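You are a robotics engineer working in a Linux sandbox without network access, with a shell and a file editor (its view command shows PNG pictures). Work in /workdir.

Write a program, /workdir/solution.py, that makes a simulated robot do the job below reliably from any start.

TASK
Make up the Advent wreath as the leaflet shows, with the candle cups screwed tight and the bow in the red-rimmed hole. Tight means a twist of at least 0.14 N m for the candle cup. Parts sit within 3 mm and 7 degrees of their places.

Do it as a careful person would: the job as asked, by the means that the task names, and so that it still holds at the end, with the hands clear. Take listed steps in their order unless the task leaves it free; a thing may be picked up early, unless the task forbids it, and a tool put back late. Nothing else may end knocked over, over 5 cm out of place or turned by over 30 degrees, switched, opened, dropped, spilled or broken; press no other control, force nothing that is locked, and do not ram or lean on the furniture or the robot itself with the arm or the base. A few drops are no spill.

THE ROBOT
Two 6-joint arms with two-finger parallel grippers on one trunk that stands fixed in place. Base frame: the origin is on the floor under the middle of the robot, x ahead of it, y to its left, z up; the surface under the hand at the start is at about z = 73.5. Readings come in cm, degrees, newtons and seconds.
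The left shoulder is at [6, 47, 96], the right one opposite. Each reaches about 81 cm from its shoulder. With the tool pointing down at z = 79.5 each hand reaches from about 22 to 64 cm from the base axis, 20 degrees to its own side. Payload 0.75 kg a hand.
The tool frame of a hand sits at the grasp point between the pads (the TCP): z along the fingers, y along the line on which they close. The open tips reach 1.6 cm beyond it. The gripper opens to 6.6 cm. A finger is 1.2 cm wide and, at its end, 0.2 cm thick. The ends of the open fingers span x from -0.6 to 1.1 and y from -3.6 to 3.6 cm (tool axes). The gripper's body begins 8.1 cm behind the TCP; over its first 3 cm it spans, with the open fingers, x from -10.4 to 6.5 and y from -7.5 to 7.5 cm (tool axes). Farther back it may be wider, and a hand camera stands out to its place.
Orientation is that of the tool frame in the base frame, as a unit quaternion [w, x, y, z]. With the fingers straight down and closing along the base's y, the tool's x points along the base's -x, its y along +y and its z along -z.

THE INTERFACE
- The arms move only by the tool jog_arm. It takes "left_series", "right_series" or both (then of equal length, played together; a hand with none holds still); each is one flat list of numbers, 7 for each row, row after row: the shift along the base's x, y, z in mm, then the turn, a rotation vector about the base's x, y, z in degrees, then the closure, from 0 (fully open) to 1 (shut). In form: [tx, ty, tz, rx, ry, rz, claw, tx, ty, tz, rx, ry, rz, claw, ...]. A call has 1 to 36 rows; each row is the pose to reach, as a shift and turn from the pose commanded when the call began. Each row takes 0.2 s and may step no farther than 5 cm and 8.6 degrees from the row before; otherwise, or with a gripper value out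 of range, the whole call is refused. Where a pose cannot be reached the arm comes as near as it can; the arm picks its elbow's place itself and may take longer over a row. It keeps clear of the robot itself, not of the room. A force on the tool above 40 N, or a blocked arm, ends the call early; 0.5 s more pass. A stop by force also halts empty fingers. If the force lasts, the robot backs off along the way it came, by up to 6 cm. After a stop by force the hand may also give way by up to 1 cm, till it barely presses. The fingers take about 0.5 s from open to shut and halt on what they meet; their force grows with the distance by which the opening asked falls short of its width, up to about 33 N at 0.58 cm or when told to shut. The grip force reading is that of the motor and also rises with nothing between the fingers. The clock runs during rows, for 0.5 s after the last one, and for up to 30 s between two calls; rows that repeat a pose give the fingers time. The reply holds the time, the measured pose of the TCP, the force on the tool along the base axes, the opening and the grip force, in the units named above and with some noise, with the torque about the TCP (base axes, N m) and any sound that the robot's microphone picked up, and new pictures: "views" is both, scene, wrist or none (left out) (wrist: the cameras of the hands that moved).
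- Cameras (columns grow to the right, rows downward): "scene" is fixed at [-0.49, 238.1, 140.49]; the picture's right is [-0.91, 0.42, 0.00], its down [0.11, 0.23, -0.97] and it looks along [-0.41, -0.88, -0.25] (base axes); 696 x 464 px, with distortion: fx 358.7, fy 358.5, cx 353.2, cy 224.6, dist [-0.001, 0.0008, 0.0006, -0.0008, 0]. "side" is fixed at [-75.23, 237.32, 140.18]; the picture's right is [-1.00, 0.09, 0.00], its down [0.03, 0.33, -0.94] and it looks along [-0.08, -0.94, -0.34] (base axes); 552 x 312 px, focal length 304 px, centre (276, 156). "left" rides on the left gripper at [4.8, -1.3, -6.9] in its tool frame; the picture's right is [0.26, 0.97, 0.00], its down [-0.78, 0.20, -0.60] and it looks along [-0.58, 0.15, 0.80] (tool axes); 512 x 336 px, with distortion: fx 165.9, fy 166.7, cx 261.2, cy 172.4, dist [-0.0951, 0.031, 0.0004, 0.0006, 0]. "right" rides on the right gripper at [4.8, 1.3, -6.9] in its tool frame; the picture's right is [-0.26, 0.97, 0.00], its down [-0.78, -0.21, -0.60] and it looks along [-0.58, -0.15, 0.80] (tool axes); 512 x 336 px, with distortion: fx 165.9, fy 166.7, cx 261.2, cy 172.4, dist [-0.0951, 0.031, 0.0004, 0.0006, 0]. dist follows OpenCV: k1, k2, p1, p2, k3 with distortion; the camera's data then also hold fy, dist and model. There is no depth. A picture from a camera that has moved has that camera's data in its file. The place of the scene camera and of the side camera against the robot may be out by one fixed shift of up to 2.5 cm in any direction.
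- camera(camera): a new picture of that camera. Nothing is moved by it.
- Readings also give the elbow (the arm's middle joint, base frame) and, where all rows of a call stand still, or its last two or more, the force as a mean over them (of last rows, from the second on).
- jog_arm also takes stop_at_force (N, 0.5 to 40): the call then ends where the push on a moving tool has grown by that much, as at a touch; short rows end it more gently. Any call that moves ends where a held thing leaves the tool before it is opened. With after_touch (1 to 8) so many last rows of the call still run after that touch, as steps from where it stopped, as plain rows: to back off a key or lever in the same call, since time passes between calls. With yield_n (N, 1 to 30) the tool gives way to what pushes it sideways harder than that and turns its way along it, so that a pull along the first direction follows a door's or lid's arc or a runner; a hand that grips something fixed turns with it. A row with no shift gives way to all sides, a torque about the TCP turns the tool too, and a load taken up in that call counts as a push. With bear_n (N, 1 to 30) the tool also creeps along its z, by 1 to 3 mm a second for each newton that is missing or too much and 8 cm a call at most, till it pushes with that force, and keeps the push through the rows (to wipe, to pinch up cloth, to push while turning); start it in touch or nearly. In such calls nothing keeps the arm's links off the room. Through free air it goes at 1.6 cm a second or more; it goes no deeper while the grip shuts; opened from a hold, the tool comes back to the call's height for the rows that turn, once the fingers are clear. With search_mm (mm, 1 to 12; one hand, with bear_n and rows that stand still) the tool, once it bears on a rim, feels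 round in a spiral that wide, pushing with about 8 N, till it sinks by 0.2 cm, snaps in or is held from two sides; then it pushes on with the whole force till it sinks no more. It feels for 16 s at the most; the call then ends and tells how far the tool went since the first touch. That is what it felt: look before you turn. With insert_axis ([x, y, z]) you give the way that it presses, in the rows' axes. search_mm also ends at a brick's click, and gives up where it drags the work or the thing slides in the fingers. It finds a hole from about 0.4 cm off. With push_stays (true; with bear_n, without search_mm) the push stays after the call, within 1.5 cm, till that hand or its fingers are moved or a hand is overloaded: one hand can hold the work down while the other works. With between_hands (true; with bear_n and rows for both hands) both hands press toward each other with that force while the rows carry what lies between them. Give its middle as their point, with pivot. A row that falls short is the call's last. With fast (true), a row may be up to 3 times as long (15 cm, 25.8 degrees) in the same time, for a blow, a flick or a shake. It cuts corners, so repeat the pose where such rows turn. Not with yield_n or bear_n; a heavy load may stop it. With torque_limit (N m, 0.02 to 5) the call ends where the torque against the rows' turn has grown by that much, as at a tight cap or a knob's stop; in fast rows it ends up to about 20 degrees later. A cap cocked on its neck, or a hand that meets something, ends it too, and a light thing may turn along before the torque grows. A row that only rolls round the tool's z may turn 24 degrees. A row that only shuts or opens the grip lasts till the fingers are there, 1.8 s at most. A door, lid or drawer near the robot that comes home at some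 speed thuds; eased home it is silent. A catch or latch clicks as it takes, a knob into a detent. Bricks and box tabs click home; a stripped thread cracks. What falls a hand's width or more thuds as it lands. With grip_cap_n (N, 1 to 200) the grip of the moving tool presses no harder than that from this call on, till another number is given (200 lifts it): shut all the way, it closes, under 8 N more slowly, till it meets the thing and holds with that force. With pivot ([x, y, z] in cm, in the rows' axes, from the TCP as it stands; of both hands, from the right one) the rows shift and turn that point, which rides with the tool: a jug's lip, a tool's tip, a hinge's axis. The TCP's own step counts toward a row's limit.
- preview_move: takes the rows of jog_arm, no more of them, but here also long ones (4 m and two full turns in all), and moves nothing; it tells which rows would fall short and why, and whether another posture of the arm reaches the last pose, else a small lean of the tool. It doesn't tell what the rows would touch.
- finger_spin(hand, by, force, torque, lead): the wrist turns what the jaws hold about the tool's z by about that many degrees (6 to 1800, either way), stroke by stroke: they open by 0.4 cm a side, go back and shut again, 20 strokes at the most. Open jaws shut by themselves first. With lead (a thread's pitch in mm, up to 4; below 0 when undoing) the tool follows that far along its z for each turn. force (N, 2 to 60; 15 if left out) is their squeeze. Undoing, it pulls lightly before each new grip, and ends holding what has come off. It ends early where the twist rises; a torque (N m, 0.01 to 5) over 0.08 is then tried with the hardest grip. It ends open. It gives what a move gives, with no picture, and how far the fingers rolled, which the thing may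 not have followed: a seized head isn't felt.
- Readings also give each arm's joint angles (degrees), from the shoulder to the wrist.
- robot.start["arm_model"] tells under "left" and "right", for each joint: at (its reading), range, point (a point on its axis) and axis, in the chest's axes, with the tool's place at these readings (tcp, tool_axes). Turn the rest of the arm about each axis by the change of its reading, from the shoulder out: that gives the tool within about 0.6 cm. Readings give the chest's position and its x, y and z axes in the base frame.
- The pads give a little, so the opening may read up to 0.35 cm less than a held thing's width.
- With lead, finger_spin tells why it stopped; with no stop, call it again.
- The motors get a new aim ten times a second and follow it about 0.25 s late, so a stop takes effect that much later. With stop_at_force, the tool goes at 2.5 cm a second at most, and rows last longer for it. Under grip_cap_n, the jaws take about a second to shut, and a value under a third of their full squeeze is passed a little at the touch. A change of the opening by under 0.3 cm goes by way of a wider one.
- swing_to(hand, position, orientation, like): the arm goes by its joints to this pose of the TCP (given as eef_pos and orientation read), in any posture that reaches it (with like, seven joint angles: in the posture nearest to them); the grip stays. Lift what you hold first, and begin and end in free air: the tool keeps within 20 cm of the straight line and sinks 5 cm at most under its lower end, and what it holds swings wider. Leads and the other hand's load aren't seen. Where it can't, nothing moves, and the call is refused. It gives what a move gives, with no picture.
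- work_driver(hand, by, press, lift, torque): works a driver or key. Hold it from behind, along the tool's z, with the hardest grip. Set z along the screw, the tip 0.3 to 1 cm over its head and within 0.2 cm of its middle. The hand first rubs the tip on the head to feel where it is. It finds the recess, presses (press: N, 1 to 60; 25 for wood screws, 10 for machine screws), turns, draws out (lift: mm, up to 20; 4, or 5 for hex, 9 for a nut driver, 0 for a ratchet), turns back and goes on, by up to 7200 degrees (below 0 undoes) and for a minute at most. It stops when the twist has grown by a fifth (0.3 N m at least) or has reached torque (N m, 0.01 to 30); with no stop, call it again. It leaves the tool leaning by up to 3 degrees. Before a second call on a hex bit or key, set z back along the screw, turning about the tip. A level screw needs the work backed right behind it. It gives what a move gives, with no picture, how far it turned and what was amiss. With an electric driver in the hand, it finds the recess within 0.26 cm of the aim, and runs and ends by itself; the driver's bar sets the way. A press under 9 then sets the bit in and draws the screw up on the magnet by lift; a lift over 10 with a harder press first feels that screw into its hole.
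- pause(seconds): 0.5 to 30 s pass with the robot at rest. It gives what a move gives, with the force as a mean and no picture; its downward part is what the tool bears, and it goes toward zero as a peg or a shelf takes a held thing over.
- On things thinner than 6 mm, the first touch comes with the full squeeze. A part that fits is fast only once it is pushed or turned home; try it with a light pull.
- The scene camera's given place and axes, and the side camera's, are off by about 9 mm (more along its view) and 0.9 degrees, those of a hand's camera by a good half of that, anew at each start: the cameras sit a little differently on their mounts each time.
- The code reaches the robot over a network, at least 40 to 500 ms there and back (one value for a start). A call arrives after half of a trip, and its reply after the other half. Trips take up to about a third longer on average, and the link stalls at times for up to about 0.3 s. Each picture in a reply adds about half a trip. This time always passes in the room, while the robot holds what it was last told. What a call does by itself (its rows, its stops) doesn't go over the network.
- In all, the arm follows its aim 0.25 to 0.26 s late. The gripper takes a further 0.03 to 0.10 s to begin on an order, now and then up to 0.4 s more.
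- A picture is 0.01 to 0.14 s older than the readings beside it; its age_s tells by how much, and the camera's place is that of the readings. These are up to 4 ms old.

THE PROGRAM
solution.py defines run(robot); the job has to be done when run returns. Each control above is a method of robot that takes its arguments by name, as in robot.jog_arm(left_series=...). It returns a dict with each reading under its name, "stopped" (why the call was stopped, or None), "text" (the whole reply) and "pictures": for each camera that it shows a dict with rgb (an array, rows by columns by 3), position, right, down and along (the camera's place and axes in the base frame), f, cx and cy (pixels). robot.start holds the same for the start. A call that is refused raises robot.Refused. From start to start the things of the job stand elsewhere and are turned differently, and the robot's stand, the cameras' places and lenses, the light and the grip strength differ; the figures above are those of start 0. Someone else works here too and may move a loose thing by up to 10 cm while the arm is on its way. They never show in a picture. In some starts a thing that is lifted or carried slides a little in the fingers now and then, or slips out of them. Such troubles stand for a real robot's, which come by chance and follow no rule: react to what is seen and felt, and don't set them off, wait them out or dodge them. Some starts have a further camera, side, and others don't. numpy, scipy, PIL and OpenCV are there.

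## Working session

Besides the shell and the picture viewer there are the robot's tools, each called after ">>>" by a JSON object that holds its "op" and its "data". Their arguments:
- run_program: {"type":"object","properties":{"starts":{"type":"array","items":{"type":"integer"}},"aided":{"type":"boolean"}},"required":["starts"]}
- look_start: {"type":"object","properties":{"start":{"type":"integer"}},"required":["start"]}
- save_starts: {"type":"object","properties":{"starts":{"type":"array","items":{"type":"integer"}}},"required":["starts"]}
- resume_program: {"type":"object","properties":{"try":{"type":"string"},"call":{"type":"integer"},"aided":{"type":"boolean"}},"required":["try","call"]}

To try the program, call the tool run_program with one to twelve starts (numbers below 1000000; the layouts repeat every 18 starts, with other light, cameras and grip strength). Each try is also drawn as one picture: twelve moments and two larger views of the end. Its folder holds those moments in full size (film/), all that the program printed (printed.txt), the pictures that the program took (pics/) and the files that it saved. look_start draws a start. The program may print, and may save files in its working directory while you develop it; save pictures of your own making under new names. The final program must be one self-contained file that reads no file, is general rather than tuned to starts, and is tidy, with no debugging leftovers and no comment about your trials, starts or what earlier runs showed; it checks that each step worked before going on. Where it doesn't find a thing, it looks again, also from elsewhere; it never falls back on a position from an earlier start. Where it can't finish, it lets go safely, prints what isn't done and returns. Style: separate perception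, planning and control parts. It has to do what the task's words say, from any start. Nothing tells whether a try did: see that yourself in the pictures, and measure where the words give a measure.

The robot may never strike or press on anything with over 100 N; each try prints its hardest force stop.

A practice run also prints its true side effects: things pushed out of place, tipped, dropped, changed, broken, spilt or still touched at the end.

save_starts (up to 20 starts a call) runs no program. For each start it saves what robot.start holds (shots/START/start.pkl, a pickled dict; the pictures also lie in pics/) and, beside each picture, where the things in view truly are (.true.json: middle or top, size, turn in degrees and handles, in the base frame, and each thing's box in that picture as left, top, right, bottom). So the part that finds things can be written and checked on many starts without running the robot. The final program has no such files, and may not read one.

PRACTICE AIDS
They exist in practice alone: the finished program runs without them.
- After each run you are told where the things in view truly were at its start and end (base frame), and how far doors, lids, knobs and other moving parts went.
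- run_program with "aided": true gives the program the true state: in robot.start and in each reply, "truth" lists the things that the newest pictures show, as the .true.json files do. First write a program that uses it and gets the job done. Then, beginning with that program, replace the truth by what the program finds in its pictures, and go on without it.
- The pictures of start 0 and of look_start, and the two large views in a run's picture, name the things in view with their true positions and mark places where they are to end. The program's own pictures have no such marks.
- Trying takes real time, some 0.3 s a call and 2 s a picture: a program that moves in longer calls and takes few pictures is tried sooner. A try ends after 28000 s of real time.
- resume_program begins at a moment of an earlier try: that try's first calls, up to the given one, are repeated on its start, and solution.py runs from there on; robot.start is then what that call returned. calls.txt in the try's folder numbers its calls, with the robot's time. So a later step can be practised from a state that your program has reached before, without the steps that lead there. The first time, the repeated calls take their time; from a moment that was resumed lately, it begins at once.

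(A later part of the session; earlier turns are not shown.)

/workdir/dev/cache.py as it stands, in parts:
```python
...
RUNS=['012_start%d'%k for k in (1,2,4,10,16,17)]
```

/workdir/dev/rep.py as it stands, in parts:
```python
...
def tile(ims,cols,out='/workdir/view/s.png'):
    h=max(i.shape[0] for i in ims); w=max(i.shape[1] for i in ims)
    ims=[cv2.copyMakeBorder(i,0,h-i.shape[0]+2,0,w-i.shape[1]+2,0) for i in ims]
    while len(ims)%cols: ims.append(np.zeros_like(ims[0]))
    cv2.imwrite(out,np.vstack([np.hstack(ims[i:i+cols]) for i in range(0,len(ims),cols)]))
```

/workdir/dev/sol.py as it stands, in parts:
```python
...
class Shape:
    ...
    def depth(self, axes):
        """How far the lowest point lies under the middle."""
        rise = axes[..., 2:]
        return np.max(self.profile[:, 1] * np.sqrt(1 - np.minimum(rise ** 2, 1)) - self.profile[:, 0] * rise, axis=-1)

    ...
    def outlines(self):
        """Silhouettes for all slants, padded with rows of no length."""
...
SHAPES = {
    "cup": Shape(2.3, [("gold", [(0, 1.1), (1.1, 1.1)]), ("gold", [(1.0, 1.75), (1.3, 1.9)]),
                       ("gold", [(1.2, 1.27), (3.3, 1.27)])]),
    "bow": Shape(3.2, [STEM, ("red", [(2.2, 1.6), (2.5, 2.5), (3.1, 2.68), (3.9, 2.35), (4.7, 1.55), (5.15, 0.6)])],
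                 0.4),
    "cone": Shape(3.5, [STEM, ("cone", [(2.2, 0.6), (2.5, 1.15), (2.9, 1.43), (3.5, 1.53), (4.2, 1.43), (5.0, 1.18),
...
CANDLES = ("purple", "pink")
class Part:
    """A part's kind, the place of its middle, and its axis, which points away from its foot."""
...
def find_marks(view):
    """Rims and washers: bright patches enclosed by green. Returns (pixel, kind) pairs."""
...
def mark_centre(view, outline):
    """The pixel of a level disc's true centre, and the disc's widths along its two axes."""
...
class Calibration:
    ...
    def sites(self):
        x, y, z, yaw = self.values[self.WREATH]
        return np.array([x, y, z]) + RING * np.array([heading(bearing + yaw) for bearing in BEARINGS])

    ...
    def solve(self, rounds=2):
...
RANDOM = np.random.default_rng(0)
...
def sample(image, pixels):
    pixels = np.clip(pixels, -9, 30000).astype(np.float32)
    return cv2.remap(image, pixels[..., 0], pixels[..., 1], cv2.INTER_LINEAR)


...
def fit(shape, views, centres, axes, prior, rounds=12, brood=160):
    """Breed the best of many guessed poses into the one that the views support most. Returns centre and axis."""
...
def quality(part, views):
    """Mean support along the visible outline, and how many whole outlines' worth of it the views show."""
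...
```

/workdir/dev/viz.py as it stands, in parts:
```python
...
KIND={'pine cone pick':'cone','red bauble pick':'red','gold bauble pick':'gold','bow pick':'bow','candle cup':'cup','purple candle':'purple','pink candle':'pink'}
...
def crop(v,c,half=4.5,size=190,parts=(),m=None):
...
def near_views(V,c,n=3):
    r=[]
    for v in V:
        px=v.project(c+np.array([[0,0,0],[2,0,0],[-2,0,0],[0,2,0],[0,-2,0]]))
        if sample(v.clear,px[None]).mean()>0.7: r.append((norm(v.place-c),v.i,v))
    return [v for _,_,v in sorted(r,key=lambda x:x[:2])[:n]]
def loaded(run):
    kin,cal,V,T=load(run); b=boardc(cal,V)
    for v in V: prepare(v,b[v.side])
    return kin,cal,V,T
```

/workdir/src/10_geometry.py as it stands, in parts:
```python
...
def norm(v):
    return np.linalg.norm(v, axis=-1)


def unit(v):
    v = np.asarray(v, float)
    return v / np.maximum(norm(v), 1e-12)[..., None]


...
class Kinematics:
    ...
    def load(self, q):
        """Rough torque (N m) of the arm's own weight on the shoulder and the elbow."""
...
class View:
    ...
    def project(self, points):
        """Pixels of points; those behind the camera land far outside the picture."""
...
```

```bash
cd /workdir/dev; cat rec.py rep.py cache.py viz.py e6.py e8.py e9.py build.py; ls ../runs/012_start1 ../runs/012_start1/pics | head -30
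```

```text
import pickle as _pk, traceback as _tb
np.set_printoptions(precision=2,suppress=True,linewidth=200)
_LOG=open('dev.log','w')
def log(*a): print(*a,file=_LOG,flush=True)
class Rec:
    def __init__(s,robot):
        s._r=robot; s.start=robot.start; s.Refused=robot.Refused; s.log=[('start',{},robot.start)]
    def __getattr__(s,n):
        f=getattr(s._r,n)
        def g(**kw):
            r=f(**kw); s.log.append((n,kw,r)); return r
        return g
    def dump(s): _pk.dump(s.log,open('log.pkl','wb'))
def brief(r,side):
    skip=('left_','right_','chest','time','left joints','right joints')
    return f"t={r.get('time')} stop={r['stopped']} F={r.get(side+'_wrist_force')} T={r.get(side+'_wrist_torque')} gap={r.get(side+'_finger_gap')} gf={r.get(side+'_grasp_force')} | "+' / '.join(l for l in r['text'].split('\n') if not l.startswith(skip))[:400]
def setup(robot,start=None):
    start=start or robot.start
    kin={s:Kinematics(start,s) for s in SIDES}; cal=Calibration(kin,73.5); arms=Arms(robot,kin,cal)
    return kin,cal,arms
def goto(arms,s,p,R,**kw):
    q=arms.kinematics[s].inverse(np.array(p,float),R)
    if q is None: log('UNREACH',p); q=arms.joints(s)
    return arms.follow(s,[q],**kw)
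def slide(arms,s,p,R=None,**kw):
    return arms.follow(s,arms.line(s,np.array(p,float),R),**kw)
def home(arms,s):
    sg=1 if s=='left' else -1
    goto(arms,s,[28,sg*36,102],tool_axes(0))
def calibrate(cal,arms):
    for v in arms.views().values(): cal.observe(v)
    c=cal.values[:3].copy()
    for s,sg in (('left',1),('right',-1)):
        home(arms,other(s)); arms.claw[s]=0.6
        for dx,dy,z,yaw,lean,roll in ((-5,8,98,0,0,0),(-5,8,96,-110,0,0),(-7,3,93,45,0,0),(-10,4,90,-30,20,0),(-2,-1,92,-50,28,0),(-6,14,94,0,0,-25),(-12,14,95,0,0,18)):
            goto(arms,s,[c[0]+dx,c[1]+sg*dy,z],about_z(sg*yaw)@turn([sg*roll,0,0])@tool_axes(0,lean),picture=True,settle=2)
            log(s,cal.observe(arms.views()[s]))
    home(arms,'right')
    log('cal',cal.values[:4],cal.values[4:].reshape(2,-1),[round(np.abs(cal.equations(*s)[0]).max(),1) for s in cal.sightings])
def run(robot):
    robot=Rec(robot)
    try: exp(robot)
    except Exception: log(_tb.format_exc()); print(_tb.format_exc()[-200:])
    finally: robot.dump()
def truth(r,name,near):
    t=[x for x in r.get('truth',{}).get('things',[]) if name in x['name']] if isinstance(r.get('truth'),dict) else [x for x in r.get('truth') or [] if name in x['name']]
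    if not t: return None
    x=min(t,key=lambda x:norm(np.array(x['centre'])-near)); return {k:v for k,v in x.items() if k not in('name','size','box','foot_top_z')}
def fine(arms,s,p,R,tag='',**kw):
    n=len(arms.robot.log); m=arms.settle_on(s,np.array(p,float),R,**kw); log('  fine',tag,len(arms.robot.log)-n,m*10)
from sol import *
import pickle
np.set_printoptions(precision=2,suppress=True,linewidth=200)
def replay(run,upto=None,observe=True):
    L=pickle.load(open(f'/workdir/runs/{run}/log.pkl','rb')); st=L[0][2]
    kin={s:Kinematics(st,s) for s in SIDES}; cal=Calibration(kin,73.5)
    class R: start=st
    arms=Arms(R,kin,cal); V=[]
    for i,(n,kw,r) in enumerate(L):
        if 'left_eef_pos' in r: arms.reply=r
        for s,v in arms.views(r).items() if 'pictures' in r else []:
            v.i=i; v.reply=arms.reply; V.append(v)
            if observe and (upto is None or i<=upto): cal.observe(v)
    for v in V: cal.locate(v)
    return L,kin,cal,arms,V
def ortho(v,o,ex,ey,xr,yr,ppc=20,grid=1):
    xs=np.arange(xr[0],xr[1],1/ppc); ys=np.arange(yr[1],yr[0],-1/ppc)
    P=o+xs[None,:,None]*ex+ys[:,None,None]*ey; uv=v.project(P).astype(np.float32)
    im=cv2.remap(v.rgb,uv[...,0],uv[...,1],cv2.INTER_CUBIC)[:,:,::-1].copy(); g=im.copy()
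    if grid:
      for x in range(int(np.ceil(xr[0])),int(xr[1])+1,grid): cv2.line(g,(int((x-xr[0])*ppc),0),(int((x-xr[0])*ppc),9999),(0,0,255) if x==0 else (255,255,0) if x%5==0 else (255,0,0))
      for y in range(int(np.ceil(yr[0])),int(yr[1])+1,grid): cv2.line(g,(0,int((yr[1]-y)*ppc)),(9999,int((yr[1]-y)*ppc)),(0,0,255) if y==0 else (255,255,0) if y%5==0 else (255,0,0))
    return cv2.addWeighted(im,0.75,g,0.25,0)
def tile(ims,cols,out='/workdir/view/s.png'):
    h=max(i.shape[0] for i in ims); w=max(i.shape[1] for i in ims)
    ims=[cv2.copyMakeBorder(i,0,h-i.shape[0]+2,0,w-i.shape[1]+2,0) for i in ims]
    while len(ims)%cols: ims.append(np.zeros_like(ims[0]))
    cv2.imwrite(out,np.vstack([np.hstack(ims[i:i+cols]) for i in range(0,len(ims),cols)]))
from rep import *
import os
def load(run,upto=17):
    f=f'/tmp/w/{run}.pkl'
    if not os.path.exists(f):
        L,kin,cal,arms,V=replay(run,upto=upto)
        for v in V: v.reply=None
        pickle.dump((kin,cal,V),open(f,'wb'))
    kin,cal,V=pickle.load(open(f,'rb'))
    T=pickle.load(open(f'/workdir/runs/{run}/truth.pkl','rb')) if os.path.exists(f'/workdir/runs/{run}/truth.pkl') else None
    return kin,cal,V,T
RUNS=['012_start%d'%k for k in (1,2,4,10,16,17)]
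from cache import *
import time
KIND={'pine cone pick':'cone','red bauble pick':'red','gold bauble pick':'gold','bow pick':'bow','candle cup':'cup','purple candle':'purple','pink candle':'pink'}
def boardc(cal,V):
    out={}
    for s in SIDES:
        pts=np.array([[*(cal.values[:2]+r*heading(a)[:2]),74.4] for r in (2,4,6) for a in range(0,360,30)])
        px=np.vstack([sample(v.rgb,v.project(pts)[None])[0] for v in V if v.side==s and v.i<=17]).astype(np.float32)
        px=px[(px[:,0]>120)&(px[:,0]<250)]; out[s]=np.median(chroma(px),axis=1)
    return out
def crop(v,c,half=4.5,size=190,parts=(),m=None):
    p=v.project(c); k=norm(v.project(c+0.1*basis(unit(c-v.place))[0])-p)*10; s=size/(2*half*k)
    M=np.array([[s,0,size/2-s*p[0]],[0,s,size/2-s*p[1]]])
    src=v.rgb[:,:,::-1] if m is None else cv2.cvtColor(v.maps[m],cv2.COLOR_GRAY2BGR)
    im=cv2.warpAffine(np.ascontiguousarray(src),M,(size,size),flags=cv2.INTER_CUBIC)
    if hasattr(v,'clear'):
        cl=cv2.warpAffine(v.clear,M,(size,size)); im[cl==0]=im[cl==0]*0.6+np.array([50,0,0])
    for part in parts:
        px,out,pc,ln=outline_in(v,part.shape,part.centre[None],part.axis[None])
        for q in px[0][ln[0]>0]:
            q=M@[*q,1]; cv2.circle(im,tuple(np.int32(np.clip(q,-999,999)*4)),3,(255,255,0),-1,cv2.LINE_AA,2)
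    return im
def near_views(V,c,n=3):
    r=[]
    for v in V:
        px=v.project(c+np.array([[0,0,0],[2,0,0],[-2,0,0],[0,2,0],[0,-2,0]]))
        if sample(v.clear,px[None]).mean()>0.7: r.append((norm(v.place-c),v.i,v))
    return [v for _,_,v in sorted(r,key=lambda x:x[:2])[:n]]
def loaded(run):
    kin,cal,V,T=load(run); b=boardc(cal,V)
    for v in V: prepare(v,b[v.side])
    return kin,cal,V,T
def vantage(arms,s,target,direction,dist,sweet=14):
    kin=arms.kinematics[s]; off,_=arms.calibration.mount(s)
    az,ln=np.meshgrid(np.arange(-180,180,10.),np.arange(-60,61,5.)); R=(about_z(az)@about_y(180-ln)).reshape(-1,3,3)
    ray=R@np.array([-np.sin(sweet*RAD),0,np.cos(sweet*RAD)])
    P=np.array(target)-ray*dist-R@off
    Q=kin.solutions(P,R)[0]; ok=kin.allows(Q,8)&(Q[:,2]>30)&(Q[:,4]>15)&(np.abs(Q[:,3])<80)
    pts=np.array([[0,3.6,1.6],[0,-3.6,1.6],[-10.4,0,-11.6],[6.5,0,-7],[0,7.5,-7.3],[0,-7.5,-7.3],[0,0,-20]])
    W=P[:,None]+np.einsum('nij,kj->nki',R,pts); yc=arms.calibration.values[1]
    ok&=(W[...,2]>82.5).all(1)&~((W[...,0]<21)&(W[...,2]<94)).any(1)
    ok&=~((W[...,0]>52)&(np.abs(W[...,1]-yc)<22)&(W[...,2]<107)).any(1)
    ok&=~((np.abs(W[...,0]-53.6)<10)&(np.abs(W[...,1]-yc-29)<18)&(W[...,2]<92)).any(1)
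    cost=angle_between(ray,direction)+0.08*np.abs(Q-arms.joints(s)).max(1); cost[~ok]=1e9
    i=np.nanargmin(cost)
    return (P[i],R[i]) if cost[i]<1e8 else None
def visit(arms,s,target,direction,dist):
    pose=vantage(arms,s,target,direction,dist)
    if pose is None: log('no vantage',target); return
    p,R=pose; kin=arms.kinematics[s]; p0,R0=arms.pose(s)
    path=[]
    for pp,RR in ((p0,R0),(p,R)):
        for z in (97,95,93,91):
            q=kin.inverse(np.array([*pp[:2],max(z,pp[2])]),RR)
            if q is not None: path.append(q); break
    ok=arms.follow(s,path+[kin.solutions(p,R)[0]],settle=2,picture=True)
    log('view',len(arms.robot.log)-1,s,np.array(target),p,arms.joints(s),ok,arms.pose(s)[0]-p)
def exp(robot):
    kin,cal,arms=setup(robot); calibrate(cal,arms); c=cal.values[:3].copy()
    T=robot.start['truth']; T=T['things'] if isinstance(T,dict) else T
    for s,sg in (('right',-1),('left',1)):
        arms.claw[s]=1.0 if s=='right' else 0
        for x,dy in ((28,22),(28,42),(44,46),(44,26),(58,28),(60,46),(70,34))[:7 if s=='right' else 6]:
            visit(arms,s,[x,c[1]+sg*dy,75],[0,0,-1],26)
        arms.claw[s]=0
        mine=[t for t in T if t['centre'][1]*sg>c[1]*sg]
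        for t in (mine if s=='right' else [t for t in mine if 'cup' in t['name']][:2]):
            p=np.array(t['centre']); a=azimuth_of(p-kin[s].shoulder)
            for d in (50,-50): visit(arms,s,p,heading(a+d)*0.55-UP,18)
        if s=='left':
            goto(arms,s,[34,25,100],tool_axes(0))
            for az in (0,): goto(arms,s,[36,c[1]+6,96],tool_axes(-10,35),picture=True,settle=2); log('leaflet',len(robot.log)-1)
        goto(arms,s,[36,sg*25,104],tool_axes(-sg*130,0),picture=True,settle=2); log('back',len(robot.log)-1)
        goto(arms,s,[34,sg*50,104],tool_axes(-sg*130,0),picture=True,settle=2); log('back',len(robot.log)-1)
        home(arms,s)
    _pk.dump(T,open('truth.pkl','wb'))
def fine(arms,s,p,loc=np.zeros(3),tag='',**kw):
    n=len(arms.robot.log); m=arms.approach(s,np.array(p,float),loc,**kw); return len(arms.robot.log)-n,m*10
def exp(robot):
    kin,cal,arms=setup(robot); calibrate(cal,arms); s='right'
    bias=cal.values[:3]-[41.1,0,77.4]; log('bias',bias)
    t=truth(robot.start,'cone',np.array([54,-20,78])); log(t)
    g=np.array(t['centre'])+bias+[0,0,0.4]; R=tool_axes(110,35); arms.claw[s]=0.15
    goto(arms,s,g-6*R[:,2]+[0,0,6],R); slide(arms,s,g-4*R[:,2],R,pace=0.5,picture=True,settle=2); slide(arms,s,g-0.5*R[:,2],R,pace=0.3); log(fine(arms,s,g,tolerance=0.06),arms.joints(s))
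    arms.set_gap(s,0,hold=3,views='wrist'); log('grip',brief(arms.reply,s),truth(arms.reply,'cone',g))
    slide(arms,s,g+[0,0,3],R,pace=0.15); slide(arms,s,g+[0,0,7],R,pace=0.5,picture=True,settle=2); log('lift',brief(arms.reply,s),truth(arms.reply,'cone',g))
    site=np.array([41.1,0,77.4])+12*heading(-68); h=site+bias+[0,0,3.6+0.8]
    slide(arms,s,h+[0,0,3],R,pace=0.6); slide(arms,s,h,R,pace=0.3); log(fine(arms,s,h),arms.joints(s)); arms.nudge(s,hold=1,views='wrist')
    t=truth(arms.reply,'cone',h); log('hover',len(robot.log)-1,site,t,arms.pose(s)[0])
    loc=arms.pose(s)[1].T@(np.array(t['centre'])-[0,0,3.2]+bias-arms.pose(s)[0]); log('tip in tool',loc)
    for k,(a,b) in enumerate(sorted(itertools.product(np.arange(-3,3.1,1),repeat=2),key=lambda o:np.hypot(*o))[:37]):
        goal=site+bias+[a/10,b/10,0]
        f=fine(arms,s,goal+[0,0,0.15],loc)
        zs=[]
        for j in range(2):
            arms.nudge(s,[0,0,-0.25],rows=2,hold=1,**({'views':'wrist'} if j==1 and k%6==0 else {})); zs.append(10*(arms.point(s,loc)-goal)+[a,b,0])
        t=truth(arms.reply,'cone',h) if k%6==0 else None; log('peck',len(robot.log)-1,a,b,*f,*zs,arms.force(s),*((10*(np.array(t['centre'])-[0,0,3.2]-site),t['tilt']) if t else ()))
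        arms.nudge(s,[0,0,2.0],rows=3,hold=0); arms.resync(s)
def exp(robot):
    kin,cal,arms=setup(robot); s='right'; arms.claw[s]=1.0; h=np.array([45.6,-11,80])
    c=arms.pose(s)[0]+[-0.05,0.07,0.15]; R=arms.pose(s)[1]; y=unit(R[:,1]*[1,1,0]); x=np.cross(y,UP)
    def rel(): d=10*(arms.pose(s)[0]-c); return np.array([d@x,d@y,d[2]])
    for a,b in ((0,0),(0,1.5),(0,-1.5),(0,2.2),(0,-2.2),(0,3),(0,-3),(0,4),(0,-4),(1.2,0),(-1.2,0),(2,0),(-2,0),(2.6,0),(-2.6,0),(3.3,0),(-3.3,0)):
        arms.nudge(s,[0,0,2.8],rows=3,hold=0); arms.resync(s)
        arms.approach(s,c+(a*x+b*y)/10+[0,0,0.2],tolerance=0.04,tries=2); r0=rel()
        arms.nudge(s,[0,0,-0.5],rows=3,hold=1); r1=rel()
        arms.nudge(s,[0,0,-0.5],rows=3,hold=1,views='wrist'); t=truth(arms.reply,'cone',h)
        log(len(robot.log)-1,a,b,r0,r1,rel(),arms.force(s),t)
import sys,glob
src=''.join(open(f).read() for f in sorted(glob.glob('/workdir/src/*.py')))
extra=''.join(open('/workdir/dev/'+f).read() for f in sys.argv[1:])
open('/workdir/dev/sol.py','w').write(src)
open('/workdir/solution.py','w').write(src+('\n'+extra if extra else ''))
../runs/012_start1:
calls.txt
dev.log
film
film.png
log.pkl
pics
printed.txt
solution.py
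truth.pkl

../runs/012_start1/pics:
000_left.json
000_left.png
000_right.json
000_right.png
000_scene.json
000_scene.png
000_side.json
000_side.png
002_left.json
002_left.png
003_left.json
003_left.png
005_left.json
005_left.png
007_left.json
007_left.png
008_left.json
008_left.png
```

View /workdir/start0/pics/000_scene.png

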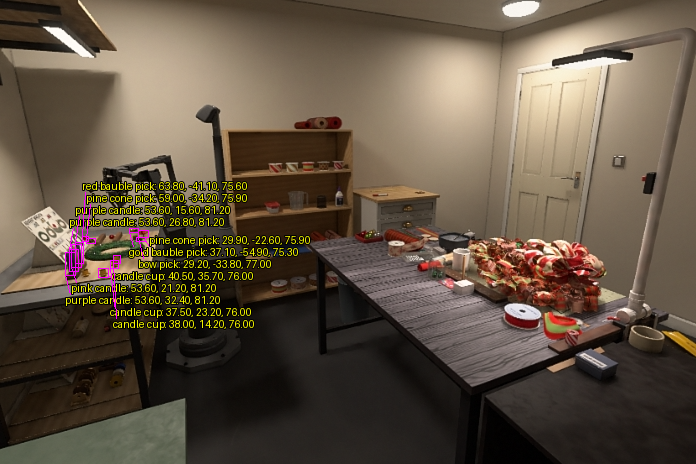

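```bash
cd /workdir/dev; python3 build.py; cat > /tmp/a.py <<'E'
import sys; sys.path.insert(0,'/workdir/dev')
from viz import *
kin,cal,V,T=load('012_start1')
print([(v.i,v.side[0]) for v in V])
for t in T: print(t['name'],t['centre'],t.get('tilt'))
ims=[v.rgb[:,:,::-1] for v in V if v.i in (19,21,22,24)]
tile(ims,2)
E
python3 /tmp/a.py
```

```text
[(0, 'l'), (0, 'r'), (2, 'l'), (3, 'l'), (4, 'l'), (5, 'l'), (6, 'l'), (7, 'l'), (8, 'l'), (10, 'r'), (11, 'r'), (12, 'r'), (13, 'r'), (14, 'r'), (15, 'r'), (16, 'r'), (18, 'r'), (19, 'r'), (20, 'r'), (21, 'r'), (22, 'r'), (23, 'r'), (24, 'r'), (25, 'r'), (26, 'r'), (27, 'r'), (28, 'r'), (29, 'r'), (30, 'r'), (31, 'r'), (32, 'r'), (33, 'r'), (34, 'r'), (35, 'r'), (36, 'r'), (37, 'r'), (38, 'r'), (39, 'r'), (40, 'r'), (41, 'r'), (42, 'r'), (44, 'l'), (45, 'l'), (46, 'l'), (47, 'l'), (48, 'l'), (49, 'l'), (50, 'l'), (51, 'l'), (52, 'l'), (53, 'l'), (55, 'l'), (56, 'l'), (57, 'l')]
pink candle [53.6, 31.2, 81.2] 0
purple candle [53.6, 42.4, 81.2] 0
purple candle [53.6, 36.8, 81.2] 0
purple candle [53.6, 25.6, 81.2] 0
pine cone pick [50.0, -34.3, 75.9] 94
pine cone pick [54.4, -38.3, 75.6] 51
pine cone pick [58.4, -40.1, 75.0] 96
pine cone pick [44.0, -38.2, 75.7] 50
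red bauble pick [36.4, -28.3, 75.6] 71
red bauble pick [42.2, -16.4, 77.3] 3
gold bauble pick [47.8, -30.5, 75.6] 70
bow pick [30.9, -14.5, 77.0] 0
candle cup [50.7, 50.8, 75.3] 52
candle cup [26.3, 42.5, 76.0] 0
candle cup [26.9, 34.6, 76.0] 0
candle cup [44.1, 46.7, 76.0] 0
```

View /workdir/view/s.png

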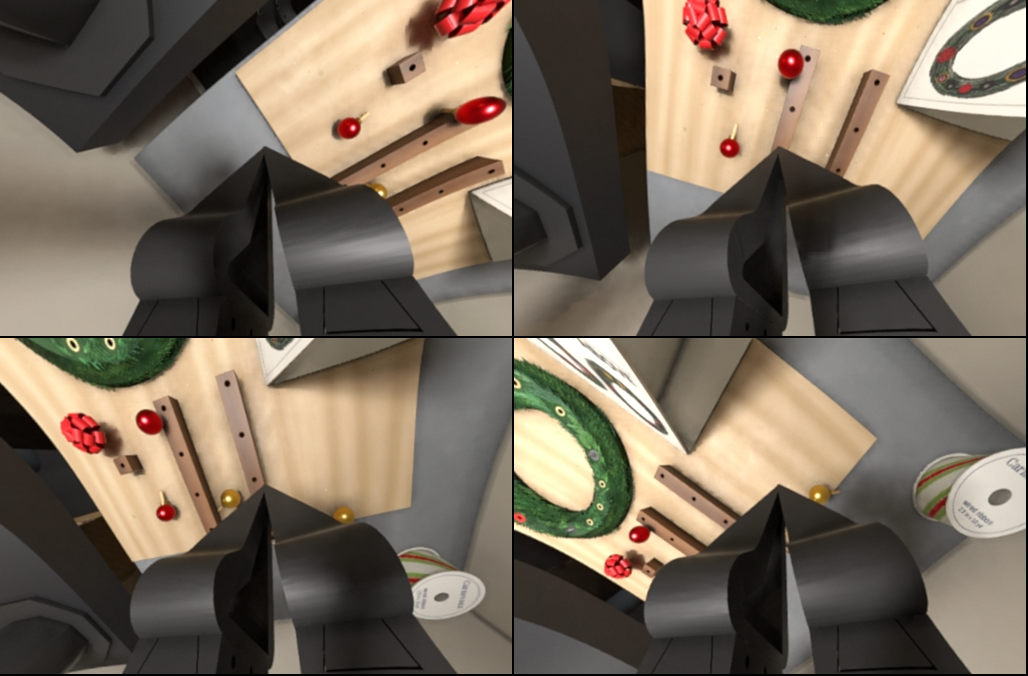

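```bash
cd /workdir/dev; cat > /tmp/a.py <<'E'
import sys; sys.path.insert(0,'/workdir/dev')
from viz import *
run=sys.argv[1]
kin,cal,V,T=loaded(run)
t0=time.time()
for k in SHAPES: SHAPES[k].outlines
print('tables',time.time()-t0,{k:SHAPES[k].outlines.shape for k in SHAPES})
ims=[]
for t in T:
    k=KIND[t['name']]
    if k in CANDLES: continue
    c=np.array(t['centre']); vs=near_views(V,c,3)
    if len(vs)<2: print(k,'few'); continue
    n=400; t0=time.time()
    cs=c+RANDOM.normal(size=(n,3))*0.6; ax=unit(RANDOM.normal(size=(n,3)))
    sh=SHAPES[k]
    prior=lambda C,A: -10*np.maximum(0,73.3-(C[:,2]-sh.depth(A)))
    ce,a=fit(sh,vs,cs,ax,prior)
    p=Part(k,ce,a)
    print(k,c,t['tilt'],'|',ce-c,round(p.tilt),np.array(quality(p,vs)),round(time.time()-t0,2),[v.i for v in vs])
    ims+=[crop(v,ce,parts=[p],size=150) for v in vs[:2]]
tile(ims,8)
E
python3 /tmp/a.py 012_start1
```

```text
tables 0.18652749061584473 {'cup': (60, 46, 8), 'bow': (60, 56, 8), 'cone': (60, 65, 8), 'gold': (60, 67, 8), 'red': (60, 69, 8), 'purple': (60, 73, 8), 'pink': (60, 73, 8)}
cone [ 50.  -34.3  75.9] 94 | [ 0.66  0.32 -0.53] 101 [0.72 4.11] 0.09 [28, 37, 25]
cone [ 54.4 -38.3  75.6] 51 | [ 0.73  0.8  -0.  ] 52 [0.62 3.53] 0.08 [30, 29, 25]
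cone [ 58.4 -40.1  75. ] 96 | [ 0.9   0.18 -0.19] 97 [0.55 4.07] 0.09 [30, 29, 27]
cone [ 44.  -38.2  75.7] 50 | [0.64 0.88 0.03] 50 [0.42 3.04] 0.09 [25, 28, 32]
red [ 36.4 -28.3  75.6] 71 | [ 0.79 -0.64  0.15] 70 [0.69 3.75] 0.09 [34, 33, 35]
red [ 42.2 -16.4  77.3] 3 | [0.86 0.62 0.79] 1 [0.77 3.1 ] 0.09 [35, 36, 39]
gold [ 47.8 -30.5  75.6] 70 | [ 1.87  1.19 -0.03] 160 [0.52 3.08] 0.09 [26, 38, 37]
bow [ 30.9 -14.5  77. ] 0 | [0.59 0.53 0.27] 6 [0.78 2.76] 0.08 [39, 40, 35]
cup [50.7 50.8 75.3] 52 | [0.12 1.49 0.03] 64 [0.85 2.95] 0.06 [50, 51, 46]
cup [26.3 42.5 76. ] 0 | [ 0.07  0.56 -0.93] 148 [0.51 2.91] 0.06 [53, 52, 45]
cup [26.9 34.6 76. ] 0 | [0.24 0.72 0.25] 7 [0.76 2.59] 0.06 [53, 44, 45]
cup [44.1 46.7 76. ] 0 | [0.1  0.87 0.1 ] 4 [0.62 2.84] 0.06 [51, 50, 46]
```

View /workdir/view/s.png

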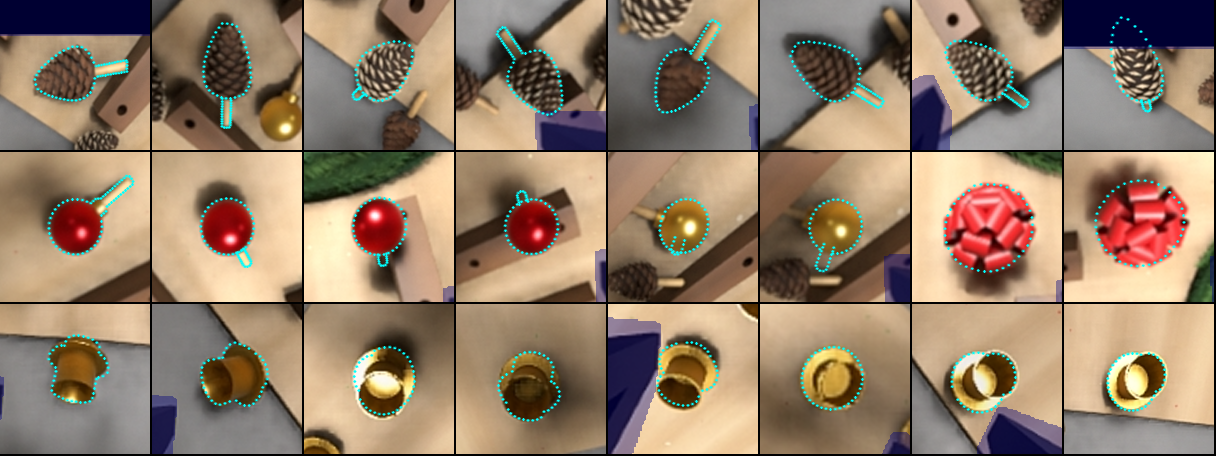

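```bash
cd /workdir; cut -c1-520 runs/008_start0/dev.log | tail -22; echo; cat runs/008_start0/printed.txt | tail -5; cat > /tmp/a.py <<'E'
import sys; sys.path.insert(0,'/workdir/dev')
from viz import *
ims=[]
for run in RUNS:
    kin,cal,V,T=loaded(run); yc=cal.values[1]; ppc=5
    xs=np.arange(82,16,-1/ppc); ys=np.arange(yc+52,yc-62,-1/ppc)
    P=np.stack(np.broadcast_arrays(xs[:,None],ys[None],76.6),-1)
    acc=0;w=1e-9
    for v in V:
        px=v.project(P); d=P-v.place; ww=sample(v.clear,px)*(-d[...,2]/norm(d))**12/norm(d)**2*(((P-v.place)@v.axes[:,2])>1)
        acc=acc+sample(v.rgb,px)*ww[...,None]; w=w+ww
    ims.append(np.uint8(acc/w[...,None])[:,:,::-1]); print(run,cal.values[:4])
tile(ims,2)
E
python3 /tmp/a.py
```

```text
Traceback (most recent call last):
  File "solution.py", line 612, in run
    try: exp(robot)
         ~~~^^^^^^^
  File "solution.py", line 621, in exp
    goto(arms,s,p+[0,0,8],R); slide(arms,s,p,R,pace=0.4,picture=True); st('at cup',arms.reply)
    ~~~~^^^^^^^^^^^^^^^^^^^^
  File "solution.py", line 594, in goto
    return arms.follow({s:[q]},**kw)
           ~~~~~~~~~~~^^^^^^^^^^^^^^
  File "solution.py", line 536, in follow
    if self.take(self.robot.jog_arm(**series, **options))["stopped"]:
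                 ~~~~~~~~~~~~~~~~~~^^^^^^^^^^^^^^^^^^^^^
  File "solution.py", line 581, in g
    r=f(**kw); s.log.append((n,kw,r)); return r
Refused: row 1 steps farther than a row can; nothing moved


           ~~~~~~~~~~~~^^
Refused: row 1 steps farther than a row can; nothing moved

012_start1 [41.61  5.7  77.2   0.11]
012_start2 [40.9  -0.06 76.97 -0.35]
012_start4 [41.53  4.4  77.74 -0.77]
012_start10 [ 41.98   0.58  77.48 180.67]
012_start16 [ 40.75 -10.07  78.02  -0.6 ]
012_start17 [40.84  0.03 77.34 -0.01]
```

View /workdir/view/s.png

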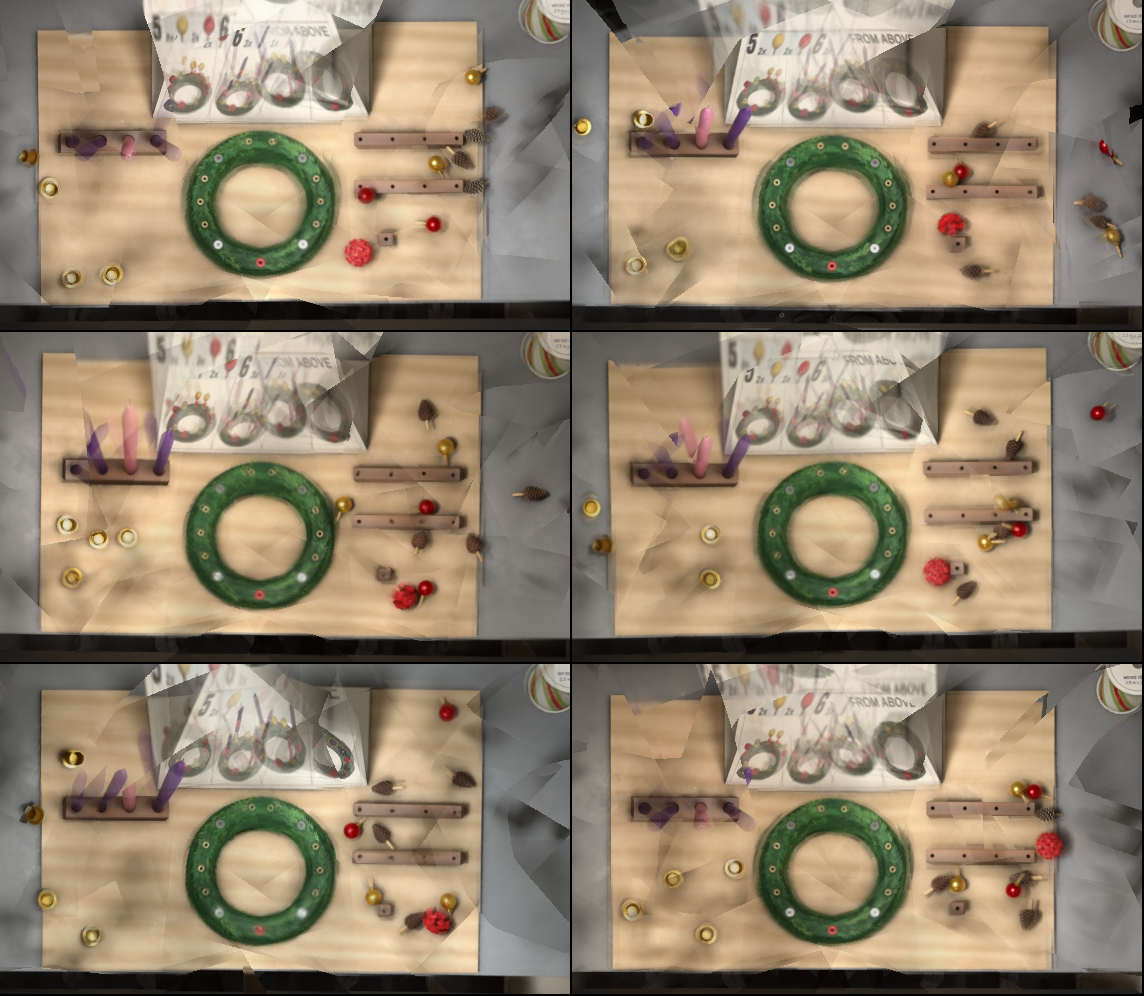

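```bash
cd /workdir; grep -l -i "spin" runs/*/calls.txt; for r in 007 008 009 010 011; do echo == $r; grep -i -A1 "spin" runs/${r}_start0/dev.log | cut -c1-700 | head -8; grep -i "spin" runs/${r}_start0/calls.txt | cut -c1-200; done; python3 - <<'E'
import json
T=json.load(open('/workdir/shots/0/pics/000_side.true.json'))
print(type(T)); 
T=T['things'] if isinstance(T,dict) else T
for t in T[:3]: print(t)
E
```

```text
runs/008_start0/calls.txt
== 007
== 008
spin 28 [33.16  3.62 79.3 ] t=141.8 stop=None F=[4.7, -5.5, 1.1] T=[0.06, 0.14, -0.03] gap=6.6 gf=0.1 | fingers rolled: 173.0 / strokes: 5
[0.32 0.12 1.79] [  58.71   42.35   77.45   -2.31   58.73 -175.41]
spin 30 [32.21  3.02 79.41] t=173.9 stop=the force on the tool changed by as much as was asked; the commanded pose is now the measured one F=[0.6, -1.9, -0.1] T=[-0.29, -0.04, 0.01] gap=6.58 gf=0.0 | stopped: the force on the tool changed by as much as was asked; the commanded pose is now the measured one / fingers rolled: 0.0 / strokes: 0
[-0.64 -0.48  1.9 ] [  60.64   43.08   75.85   -4.21   60.92 -175.21]
28 141.8 s finger_spin
30 173.9 s finger_spin
== 009
== 010
== 011
<class 'dict'>
{'name': 'pink candle', 'centre': [53.6, 21.2, 81.2], 'size': [2.2, 2.2, 13.0], 'yaw': -90.0, 'tilt': 0, 'foot_top_z': [74.7, 87.7], 'box': [64, 128, 71, 144]}
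{'name': 'purple candle', 'centre': [53.6, 32.4, 81.2], 'size': [2.2, 2.2, 13.0], 'yaw': -90.0, 'tilt': 0, 'foot_top_z': [74.7, 87.7], 'box': [54, 132, 61, 149]}
{'name': 'purple candle', 'centre': [53.6, 26.8, 81.2], 'size': [2.2, 2.2, 13.0], 'yaw': -90.0, 'tilt': 0, 'foot_top_z': [74.7, 87.7], 'box': [59, 129, 66, 146]}
```

```bash
cd /workdir; cut -c1-420 runs/008_start0/dev.log | sed -n 1,40p | grep -v "^left\|^right" | head -40; sed -n '/^def exp/,$p' runs/008_start0/solution.py | cut -c1-260; python3 - <<'E'
import json,glob
T=json.load(open('/workdir/shots/0/pics/000_side.true.json'))
print({k:v for k,v in T.items() if k!='things'})
for f in sorted(glob.glob('/workdir/shots/*/pics/*.true.json')):
    for t in json.load(open(f))['things']:
        if not any(k in t['name'] for k in('pick','candle')): print(f[15:],t)
E
```

```text
cal [41.35 -4.96 77.51  0.15] [[-1.45 -0.34  0.12  3.    0.32 -0.21  0.03  0.04  0.62 -0.2  -0.48 -0.31 -0.4   0.02]
 [-0.17 -0.29  0.06  1.03 -1.01  1.16  0.01  0.    0.22  0.35 -0.52 -0.31  0.27  0.05]] [np.float64(1.2), np.float64(0.7), np.float64(1.0), np.float64(0.3), np.float64(0.5), np.float64(1.4), np.float64(1.2), np.float64(1.1), np.float64(0.8), np.float64(0.2), np.float64(0.5), np.float64(0.2), np.float64(0.8), np.float64(0.7), np.float64(0.2), np.float64(0.5)]
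at cup 21 [38.08 14.16 77.8 ] t=53.8 stop=None F=[0.7, -1.4, 2.5] T=[0.07, 0.09, 0.06] gap=4.6 gf=0.0 | 
grip 22 [38.09 14.21 77.76] t=56.1 stop=None F=[-1.5, 0.7, 5.1] T=[-0.16, 0.02, 0.07] gap=2.6 gf=12.7 | 
lift 23 [38.02 14.44 85.41] t=58.3 stop=None F=[0.8, 0.4, -5.5] T=[-0.01, -0.12, -0.15] gap=2.6 gf=12.2 | 
over 25 [32.92  3.4  82.78] t=61.5 stop=None F=[1.1, -1.0, 2.8] T=[0.1, 0.05, -0.03] gap=2.6 gf=12.6 | 
[ 0.08 -0.1   5.27]
search 26 [32.54  3.59 80.78] t=73.9 stop=stopped in row 6 (left hand): it sank and bears again, or is held from two sides; the commanded pose is now the measured one F=[-1.7, 2.4, -0.2] T=[-0.08, -0.12, 0.03] gap=2.54 gf=14.8 | the left tool went since the first touch: [-0.61, 0.34, -0.81] / stopped in row 6 (left hand): it sank and bears again, or is held from two sides; the commanded pose is now the measured one
[-0.3   0.09  3.26]
spin 28 [33.16  3.62 79.3 ] t=141.8 stop=None F=[4.7, -5.5, 1.1] T=[0.06, 0.14, -0.03] gap=6.6 gf=0.1 | fingers rolled: 173.0 / strokes: 5
[0.32 0.12 1.79] [  58.71   42.35   77.45   -2.31   58.73 -175.41]
spin 30 [32.21  3.02 79.41] t=173.9 stop=the force on the tool changed by as much as was asked; the commanded pose is now the measured one F=[0.6, -1.9, -0.1] T=[-0.29, -0.04, 0.01] gap=6.58 gf=0.0 | stopped: the force on the tool changed by as much as was asked; the commanded pose is now the measured one / fingers rolled: 0.0 / strokes: 0
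[-0.64 -0.48  1.9 ] [  60.64   43.08   75.85   -4.21   60.92 -175.21]
time: 173.9
def exp(robot):
    kin,cal,arms=setup(robot); calibrate(cal,arms); c=cal.values[:3].copy(); S=cal.sites(); s='left'
    def st(tag,r): log(tag,len(robot.log)-1,arms.pose(s)[0],brief(r,s))
    for cup,site,off in (([38.0,14.2],1,[0,0,0]),([37.5,23.2],5,[0.25,0.1,0])):
        R=tool_axes(-45 if site==1 else -45, 0 if site==1 else 6)
        p=np.array([*cup,77.6]); arms.claw[s]=0.3
        goto(arms,s,p+[0,0,8],R); slide(arms,s,p,R,pace=0.4,picture=True); st('at cup',arms.reply)
        st('grip',arms.set_gap(s,0,hold=2,grip_cap_n=15))
        slide(arms,s,p+[0,0,8],R,picture=True); st('lift',arms.reply)
        t=S[site]+off
        goto(arms,s,t+[0,0,7.5],R); slide(arms,s,t+[0,0,4.9],R,pace=0.3,picture=True,settle=2); st('over',arms.reply); log(arms.pose(s)[0]-t)
        r=arms.nudge(s,hold=5,bear_n=6,search_mm=4); st('search',r); log(arms.pose(s)[0]-t)
        arms.look(s)
        for k in range(4):
            r=arms.take(robot.finger_spin(hand=s,by=720,force=15,torque=0.2,lead=1.25)); st('spin',r); log(arms.pose(s)[0]-t, arms.joints(s))
            arms.look(s)
            if r['stopped'] or 'twist' in r['text']: break
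        log(r['text'])
        arms.claw[s]=0.3
        slide(arms,s,arms.pose(s)[0]+[0,0,6],picture=True)
    arms.claw['left']=1
    goto(arms,'left',c+[-3,3,10],tool_axes(-40)); slide(arms,'left',c+[-4,3,-0.5],tool_axes(-40),picture=True,settle=2)
    for i in range(5):
        r=arms.nudge('left',[-1.2,0.3,0],rows=2); log(arms.pose('left')[0]-c,brief(r,'left'))
        if r['stopped']: break
    slide(arms,'left',c+[-3,3,-0.5],tool_axes(-40),picture=True,settle=2)
    slide(arms,'left',c+[-5,5,12],tool_axes(-40),picture=True,settle=2)
    v=arms.views()['left']; log(np.array([v.on_level(mark_centre(v,o)[0],c[2]) for o,k in find_marks(v)]).ravel()); log(S.ravel())
{'time_s': 0.0}
3/pics/000_left.true.json {'name': 'fir ring', 'centre': [41.1, 0.0, 76.3], 'size': [29.7, 29.7, 3.8], 'yaw': -90.0, 'tilt': 0, 'foot_top_z': [74.4, 78.2], 'box': [71, -3, 257, 179]}
3/pics/000_right.true.json {'name': 'fir ring', 'centre': [41.1, 0.0, 76.3], 'size': [29.7, 29.7, 3.8], 'yaw': -90.0, 'tilt': 0, 'foot_top_z': [74.4, 78.2], 'box': [276, 28, 408, 159]}
3/pics/000_scene.true.json {'name': 'fir ring', 'centre': [41.1, 0.0, 76.3], 'size': [29.7, 29.7, 3.8], 'yaw': -90.0, 'tilt': 0, 'foot_top_z': [74.4, 78.2], 'box': [97, 115, 156, 149]}
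3/pics/000_side.true.json {'name': 'fir ring', 'centre': [41.1, 0.0, 76.3], 'size': [29.7, 29.7, 3.8], 'yaw': -90.0, 'tilt': 0, 'foot_top_z': [74.4, 78.2], 'box': [87, 162, 138, 187]}
```

```bash
cd /workdir/dev; cat > /tmp/a.py <<'E'
import sys; sys.path.insert(0,'/workdir/dev')
from viz import *
kin,cal,V,T=loaded('012_start2')
S=cal.sites(); ims=[]
for site in (1,5,0,3):
    for v in near_views(V,S[site],4): ims.append(crop(v,S[site],half=2.2,size=150))
# triangulate marks
for run in RUNS[:3]+RUNS[4:]:
  kin,cal,V,T=load(run); S=cal.sites(); out=[]
  for s in range(13):
    A=np.zeros((3,3)); b=np.zeros(3); W=[]
    for v,idx,seen in cal.sightings:
        if s in idx:
            r=unit(np.append(seen[idx.index(s)],1))@v.axes.T; M=np.eye(3)-np.outer(r,r); A+=M; b+=M@v.place
            for o,k in find_marks(v):
                px,w=mark_centre(v,o)
                if norm(px-v.project(S[s]))<3: W.append(w.mean()*(v.place[2]-S[s][2]))
    out.append([*(np.linalg.solve(A,b)-S[s]),np.median(W)])
  print(np.array(out).T[2:])
kin,cal,V,T=loaded('012_start2'); yc=cal.values[1]
tile(ims,8)
im=[v for v in V if v.i in (0,)]
E
python3 /tmp/a.py
```

```text
[[-0.   -0.06 -0.07 -0.07 -0.07 -0.04 -0.02 -0.03 -0.09 -0.12 -0.12 -0.02  0.06]
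 [ 1.79  1.84  1.19  1.24  1.26  1.78  1.42  1.26  1.8   1.25  1.32  1.28  1.86]]
[[ 0.   -0.   -0.03 -0.04 -0.03 -0.12 -0.05 -0.09 -0.08 -0.05 -0.09 -0.01  0.03]
 [ 1.77  1.78  1.26  1.32  1.33  1.77  1.35  1.3   1.8   1.31  1.3   1.29  1.79]]
[[-0.    0.03  0.02  0.07  0.14  0.3   0.11  0.07  0.04  0.03  0.09  0.04  0.04]
 [ 1.79  1.8   1.29  1.37  1.4   1.83  1.42  1.37  1.86  1.39  1.38  1.35  1.82]]
[[ 0.   -0.   -0.03 -0.04  0.12  0.19  0.16  0.14  0.11  0.07  0.07  0.05  0.06]
 [ 1.77  1.78  1.23  1.28  1.31  1.76  1.4   1.33  1.78  1.38  1.32  1.3   1.78]]
[[-0.   -0.04 -0.1  -0.1  -0.06 -0.02 -0.02 -0.02 -0.04 -0.01 -0.05 -0.05 -0.03]
 [ 1.77  1.78  1.23  1.29  1.29  1.81  1.39  1.3   1.82  1.28  1.29  1.27  1.82]]
```

View /workdir/view/s.png

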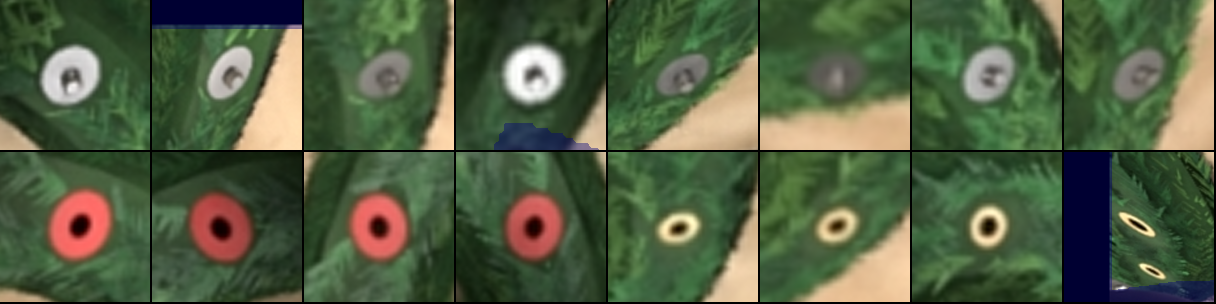

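```bash
cd /workdir/dev; cat > /tmp/a.py <<'E'
import sys; sys.path.insert(0,'/workdir/dev')
from viz import *
kin,cal,V,T=loaded('012_start2'); yc=cal.values[1]; z0=cal.values[2]-3.0
def wire(v,P,E,col):
    im=v.im
    for a,b in E:
        pts=np.linspace(P[a],P[b],30); pts=pts[(pts-v.place)@v.axes[:,2]>2]
        if len(pts)>1: cv2.polylines(im,[np.int32(np.clip(v.project(pts),-2000,2000))],False,col,1)
ims=[]
L=np.array([[x,yc+y,z] for y in(-19.5,19.5) for x,z in((57.5,z0),(68.5,101),(79.5,z0))]); LE=[(0,1),(1,2),(3,4),(4,5),(0,3),(1,4),(2,5)]
B=np.array([[x,yc+y,z] for x in(51.6,55.6) for y in(18.3,39.7) for z in(z0,z0+3.3)]); BE=[(a,b) for a in range(8) for b in range(a) if bin(a^b).count('1')==1]
sc=[]
for v in V:
    n=sample(v.clear,v.project(L)[None]).sum(); sc.append((n,v.i,v))
for n,i,v in sorted(sc,key=lambda x:-x[0])[:5]+[(0,0,near_views(V,B.mean(0),1)[0])]:
    v.im=v.rgb[:,:,::-1].copy(); wire(v,L,LE,(255,0,0)); wire(v,B,BE,(0,255,0)); ims.append(v.im[:250]); print(v.i)
tile(ims,2)
E
python3 /tmp/a.py
```

```text
4
8
12
18
20
49/tmp/a.py:15: RuntimeWarning: overflow encountered in scalar negative
  for n,i,v in sorted(sc,key=lambda x:-x[0])[:5]+[(0,0,near_views(V,B.mean(0),1)[0])]:
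```

View /workdir/view/s.png

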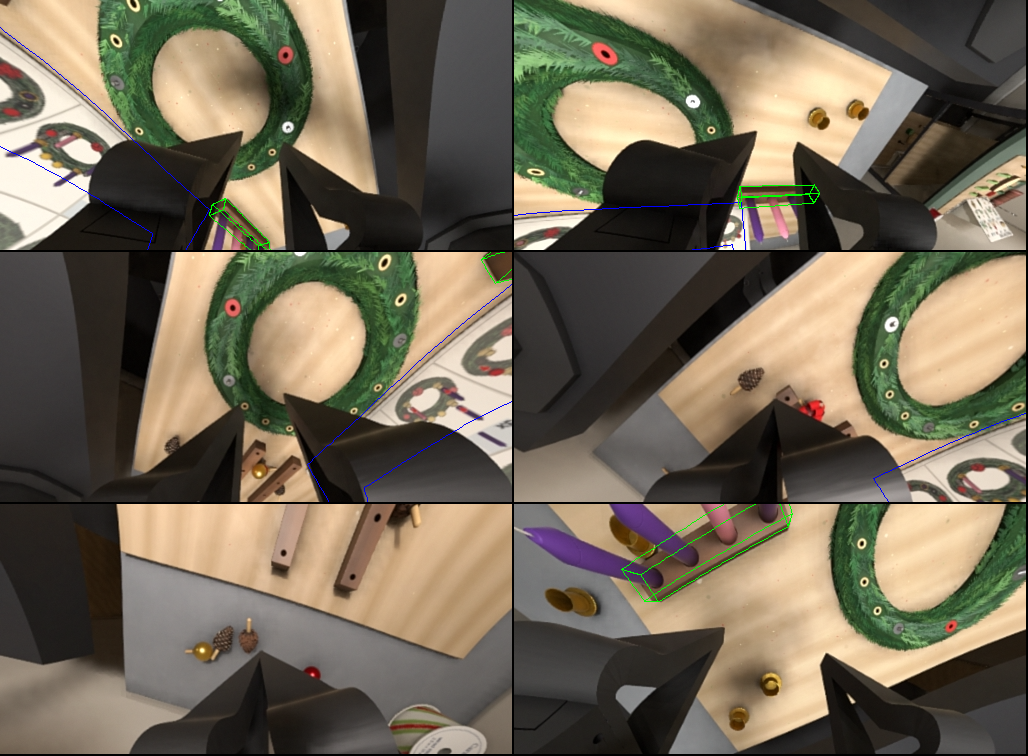

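```bash
cd /workdir/dev; sed -i 's/n=sample(v.clear,v.project(L)\[None\]).sum()/n=int(sample(v.clear,v.project(L)[None]).sum())/; s/\[:5\]+\[(0,0,near_views(V,B.mean(0),1)\[0\])\]/[:4]/' /tmp/a.py; python3 /tmp/a.py
```

```text
0
0
6
14
```

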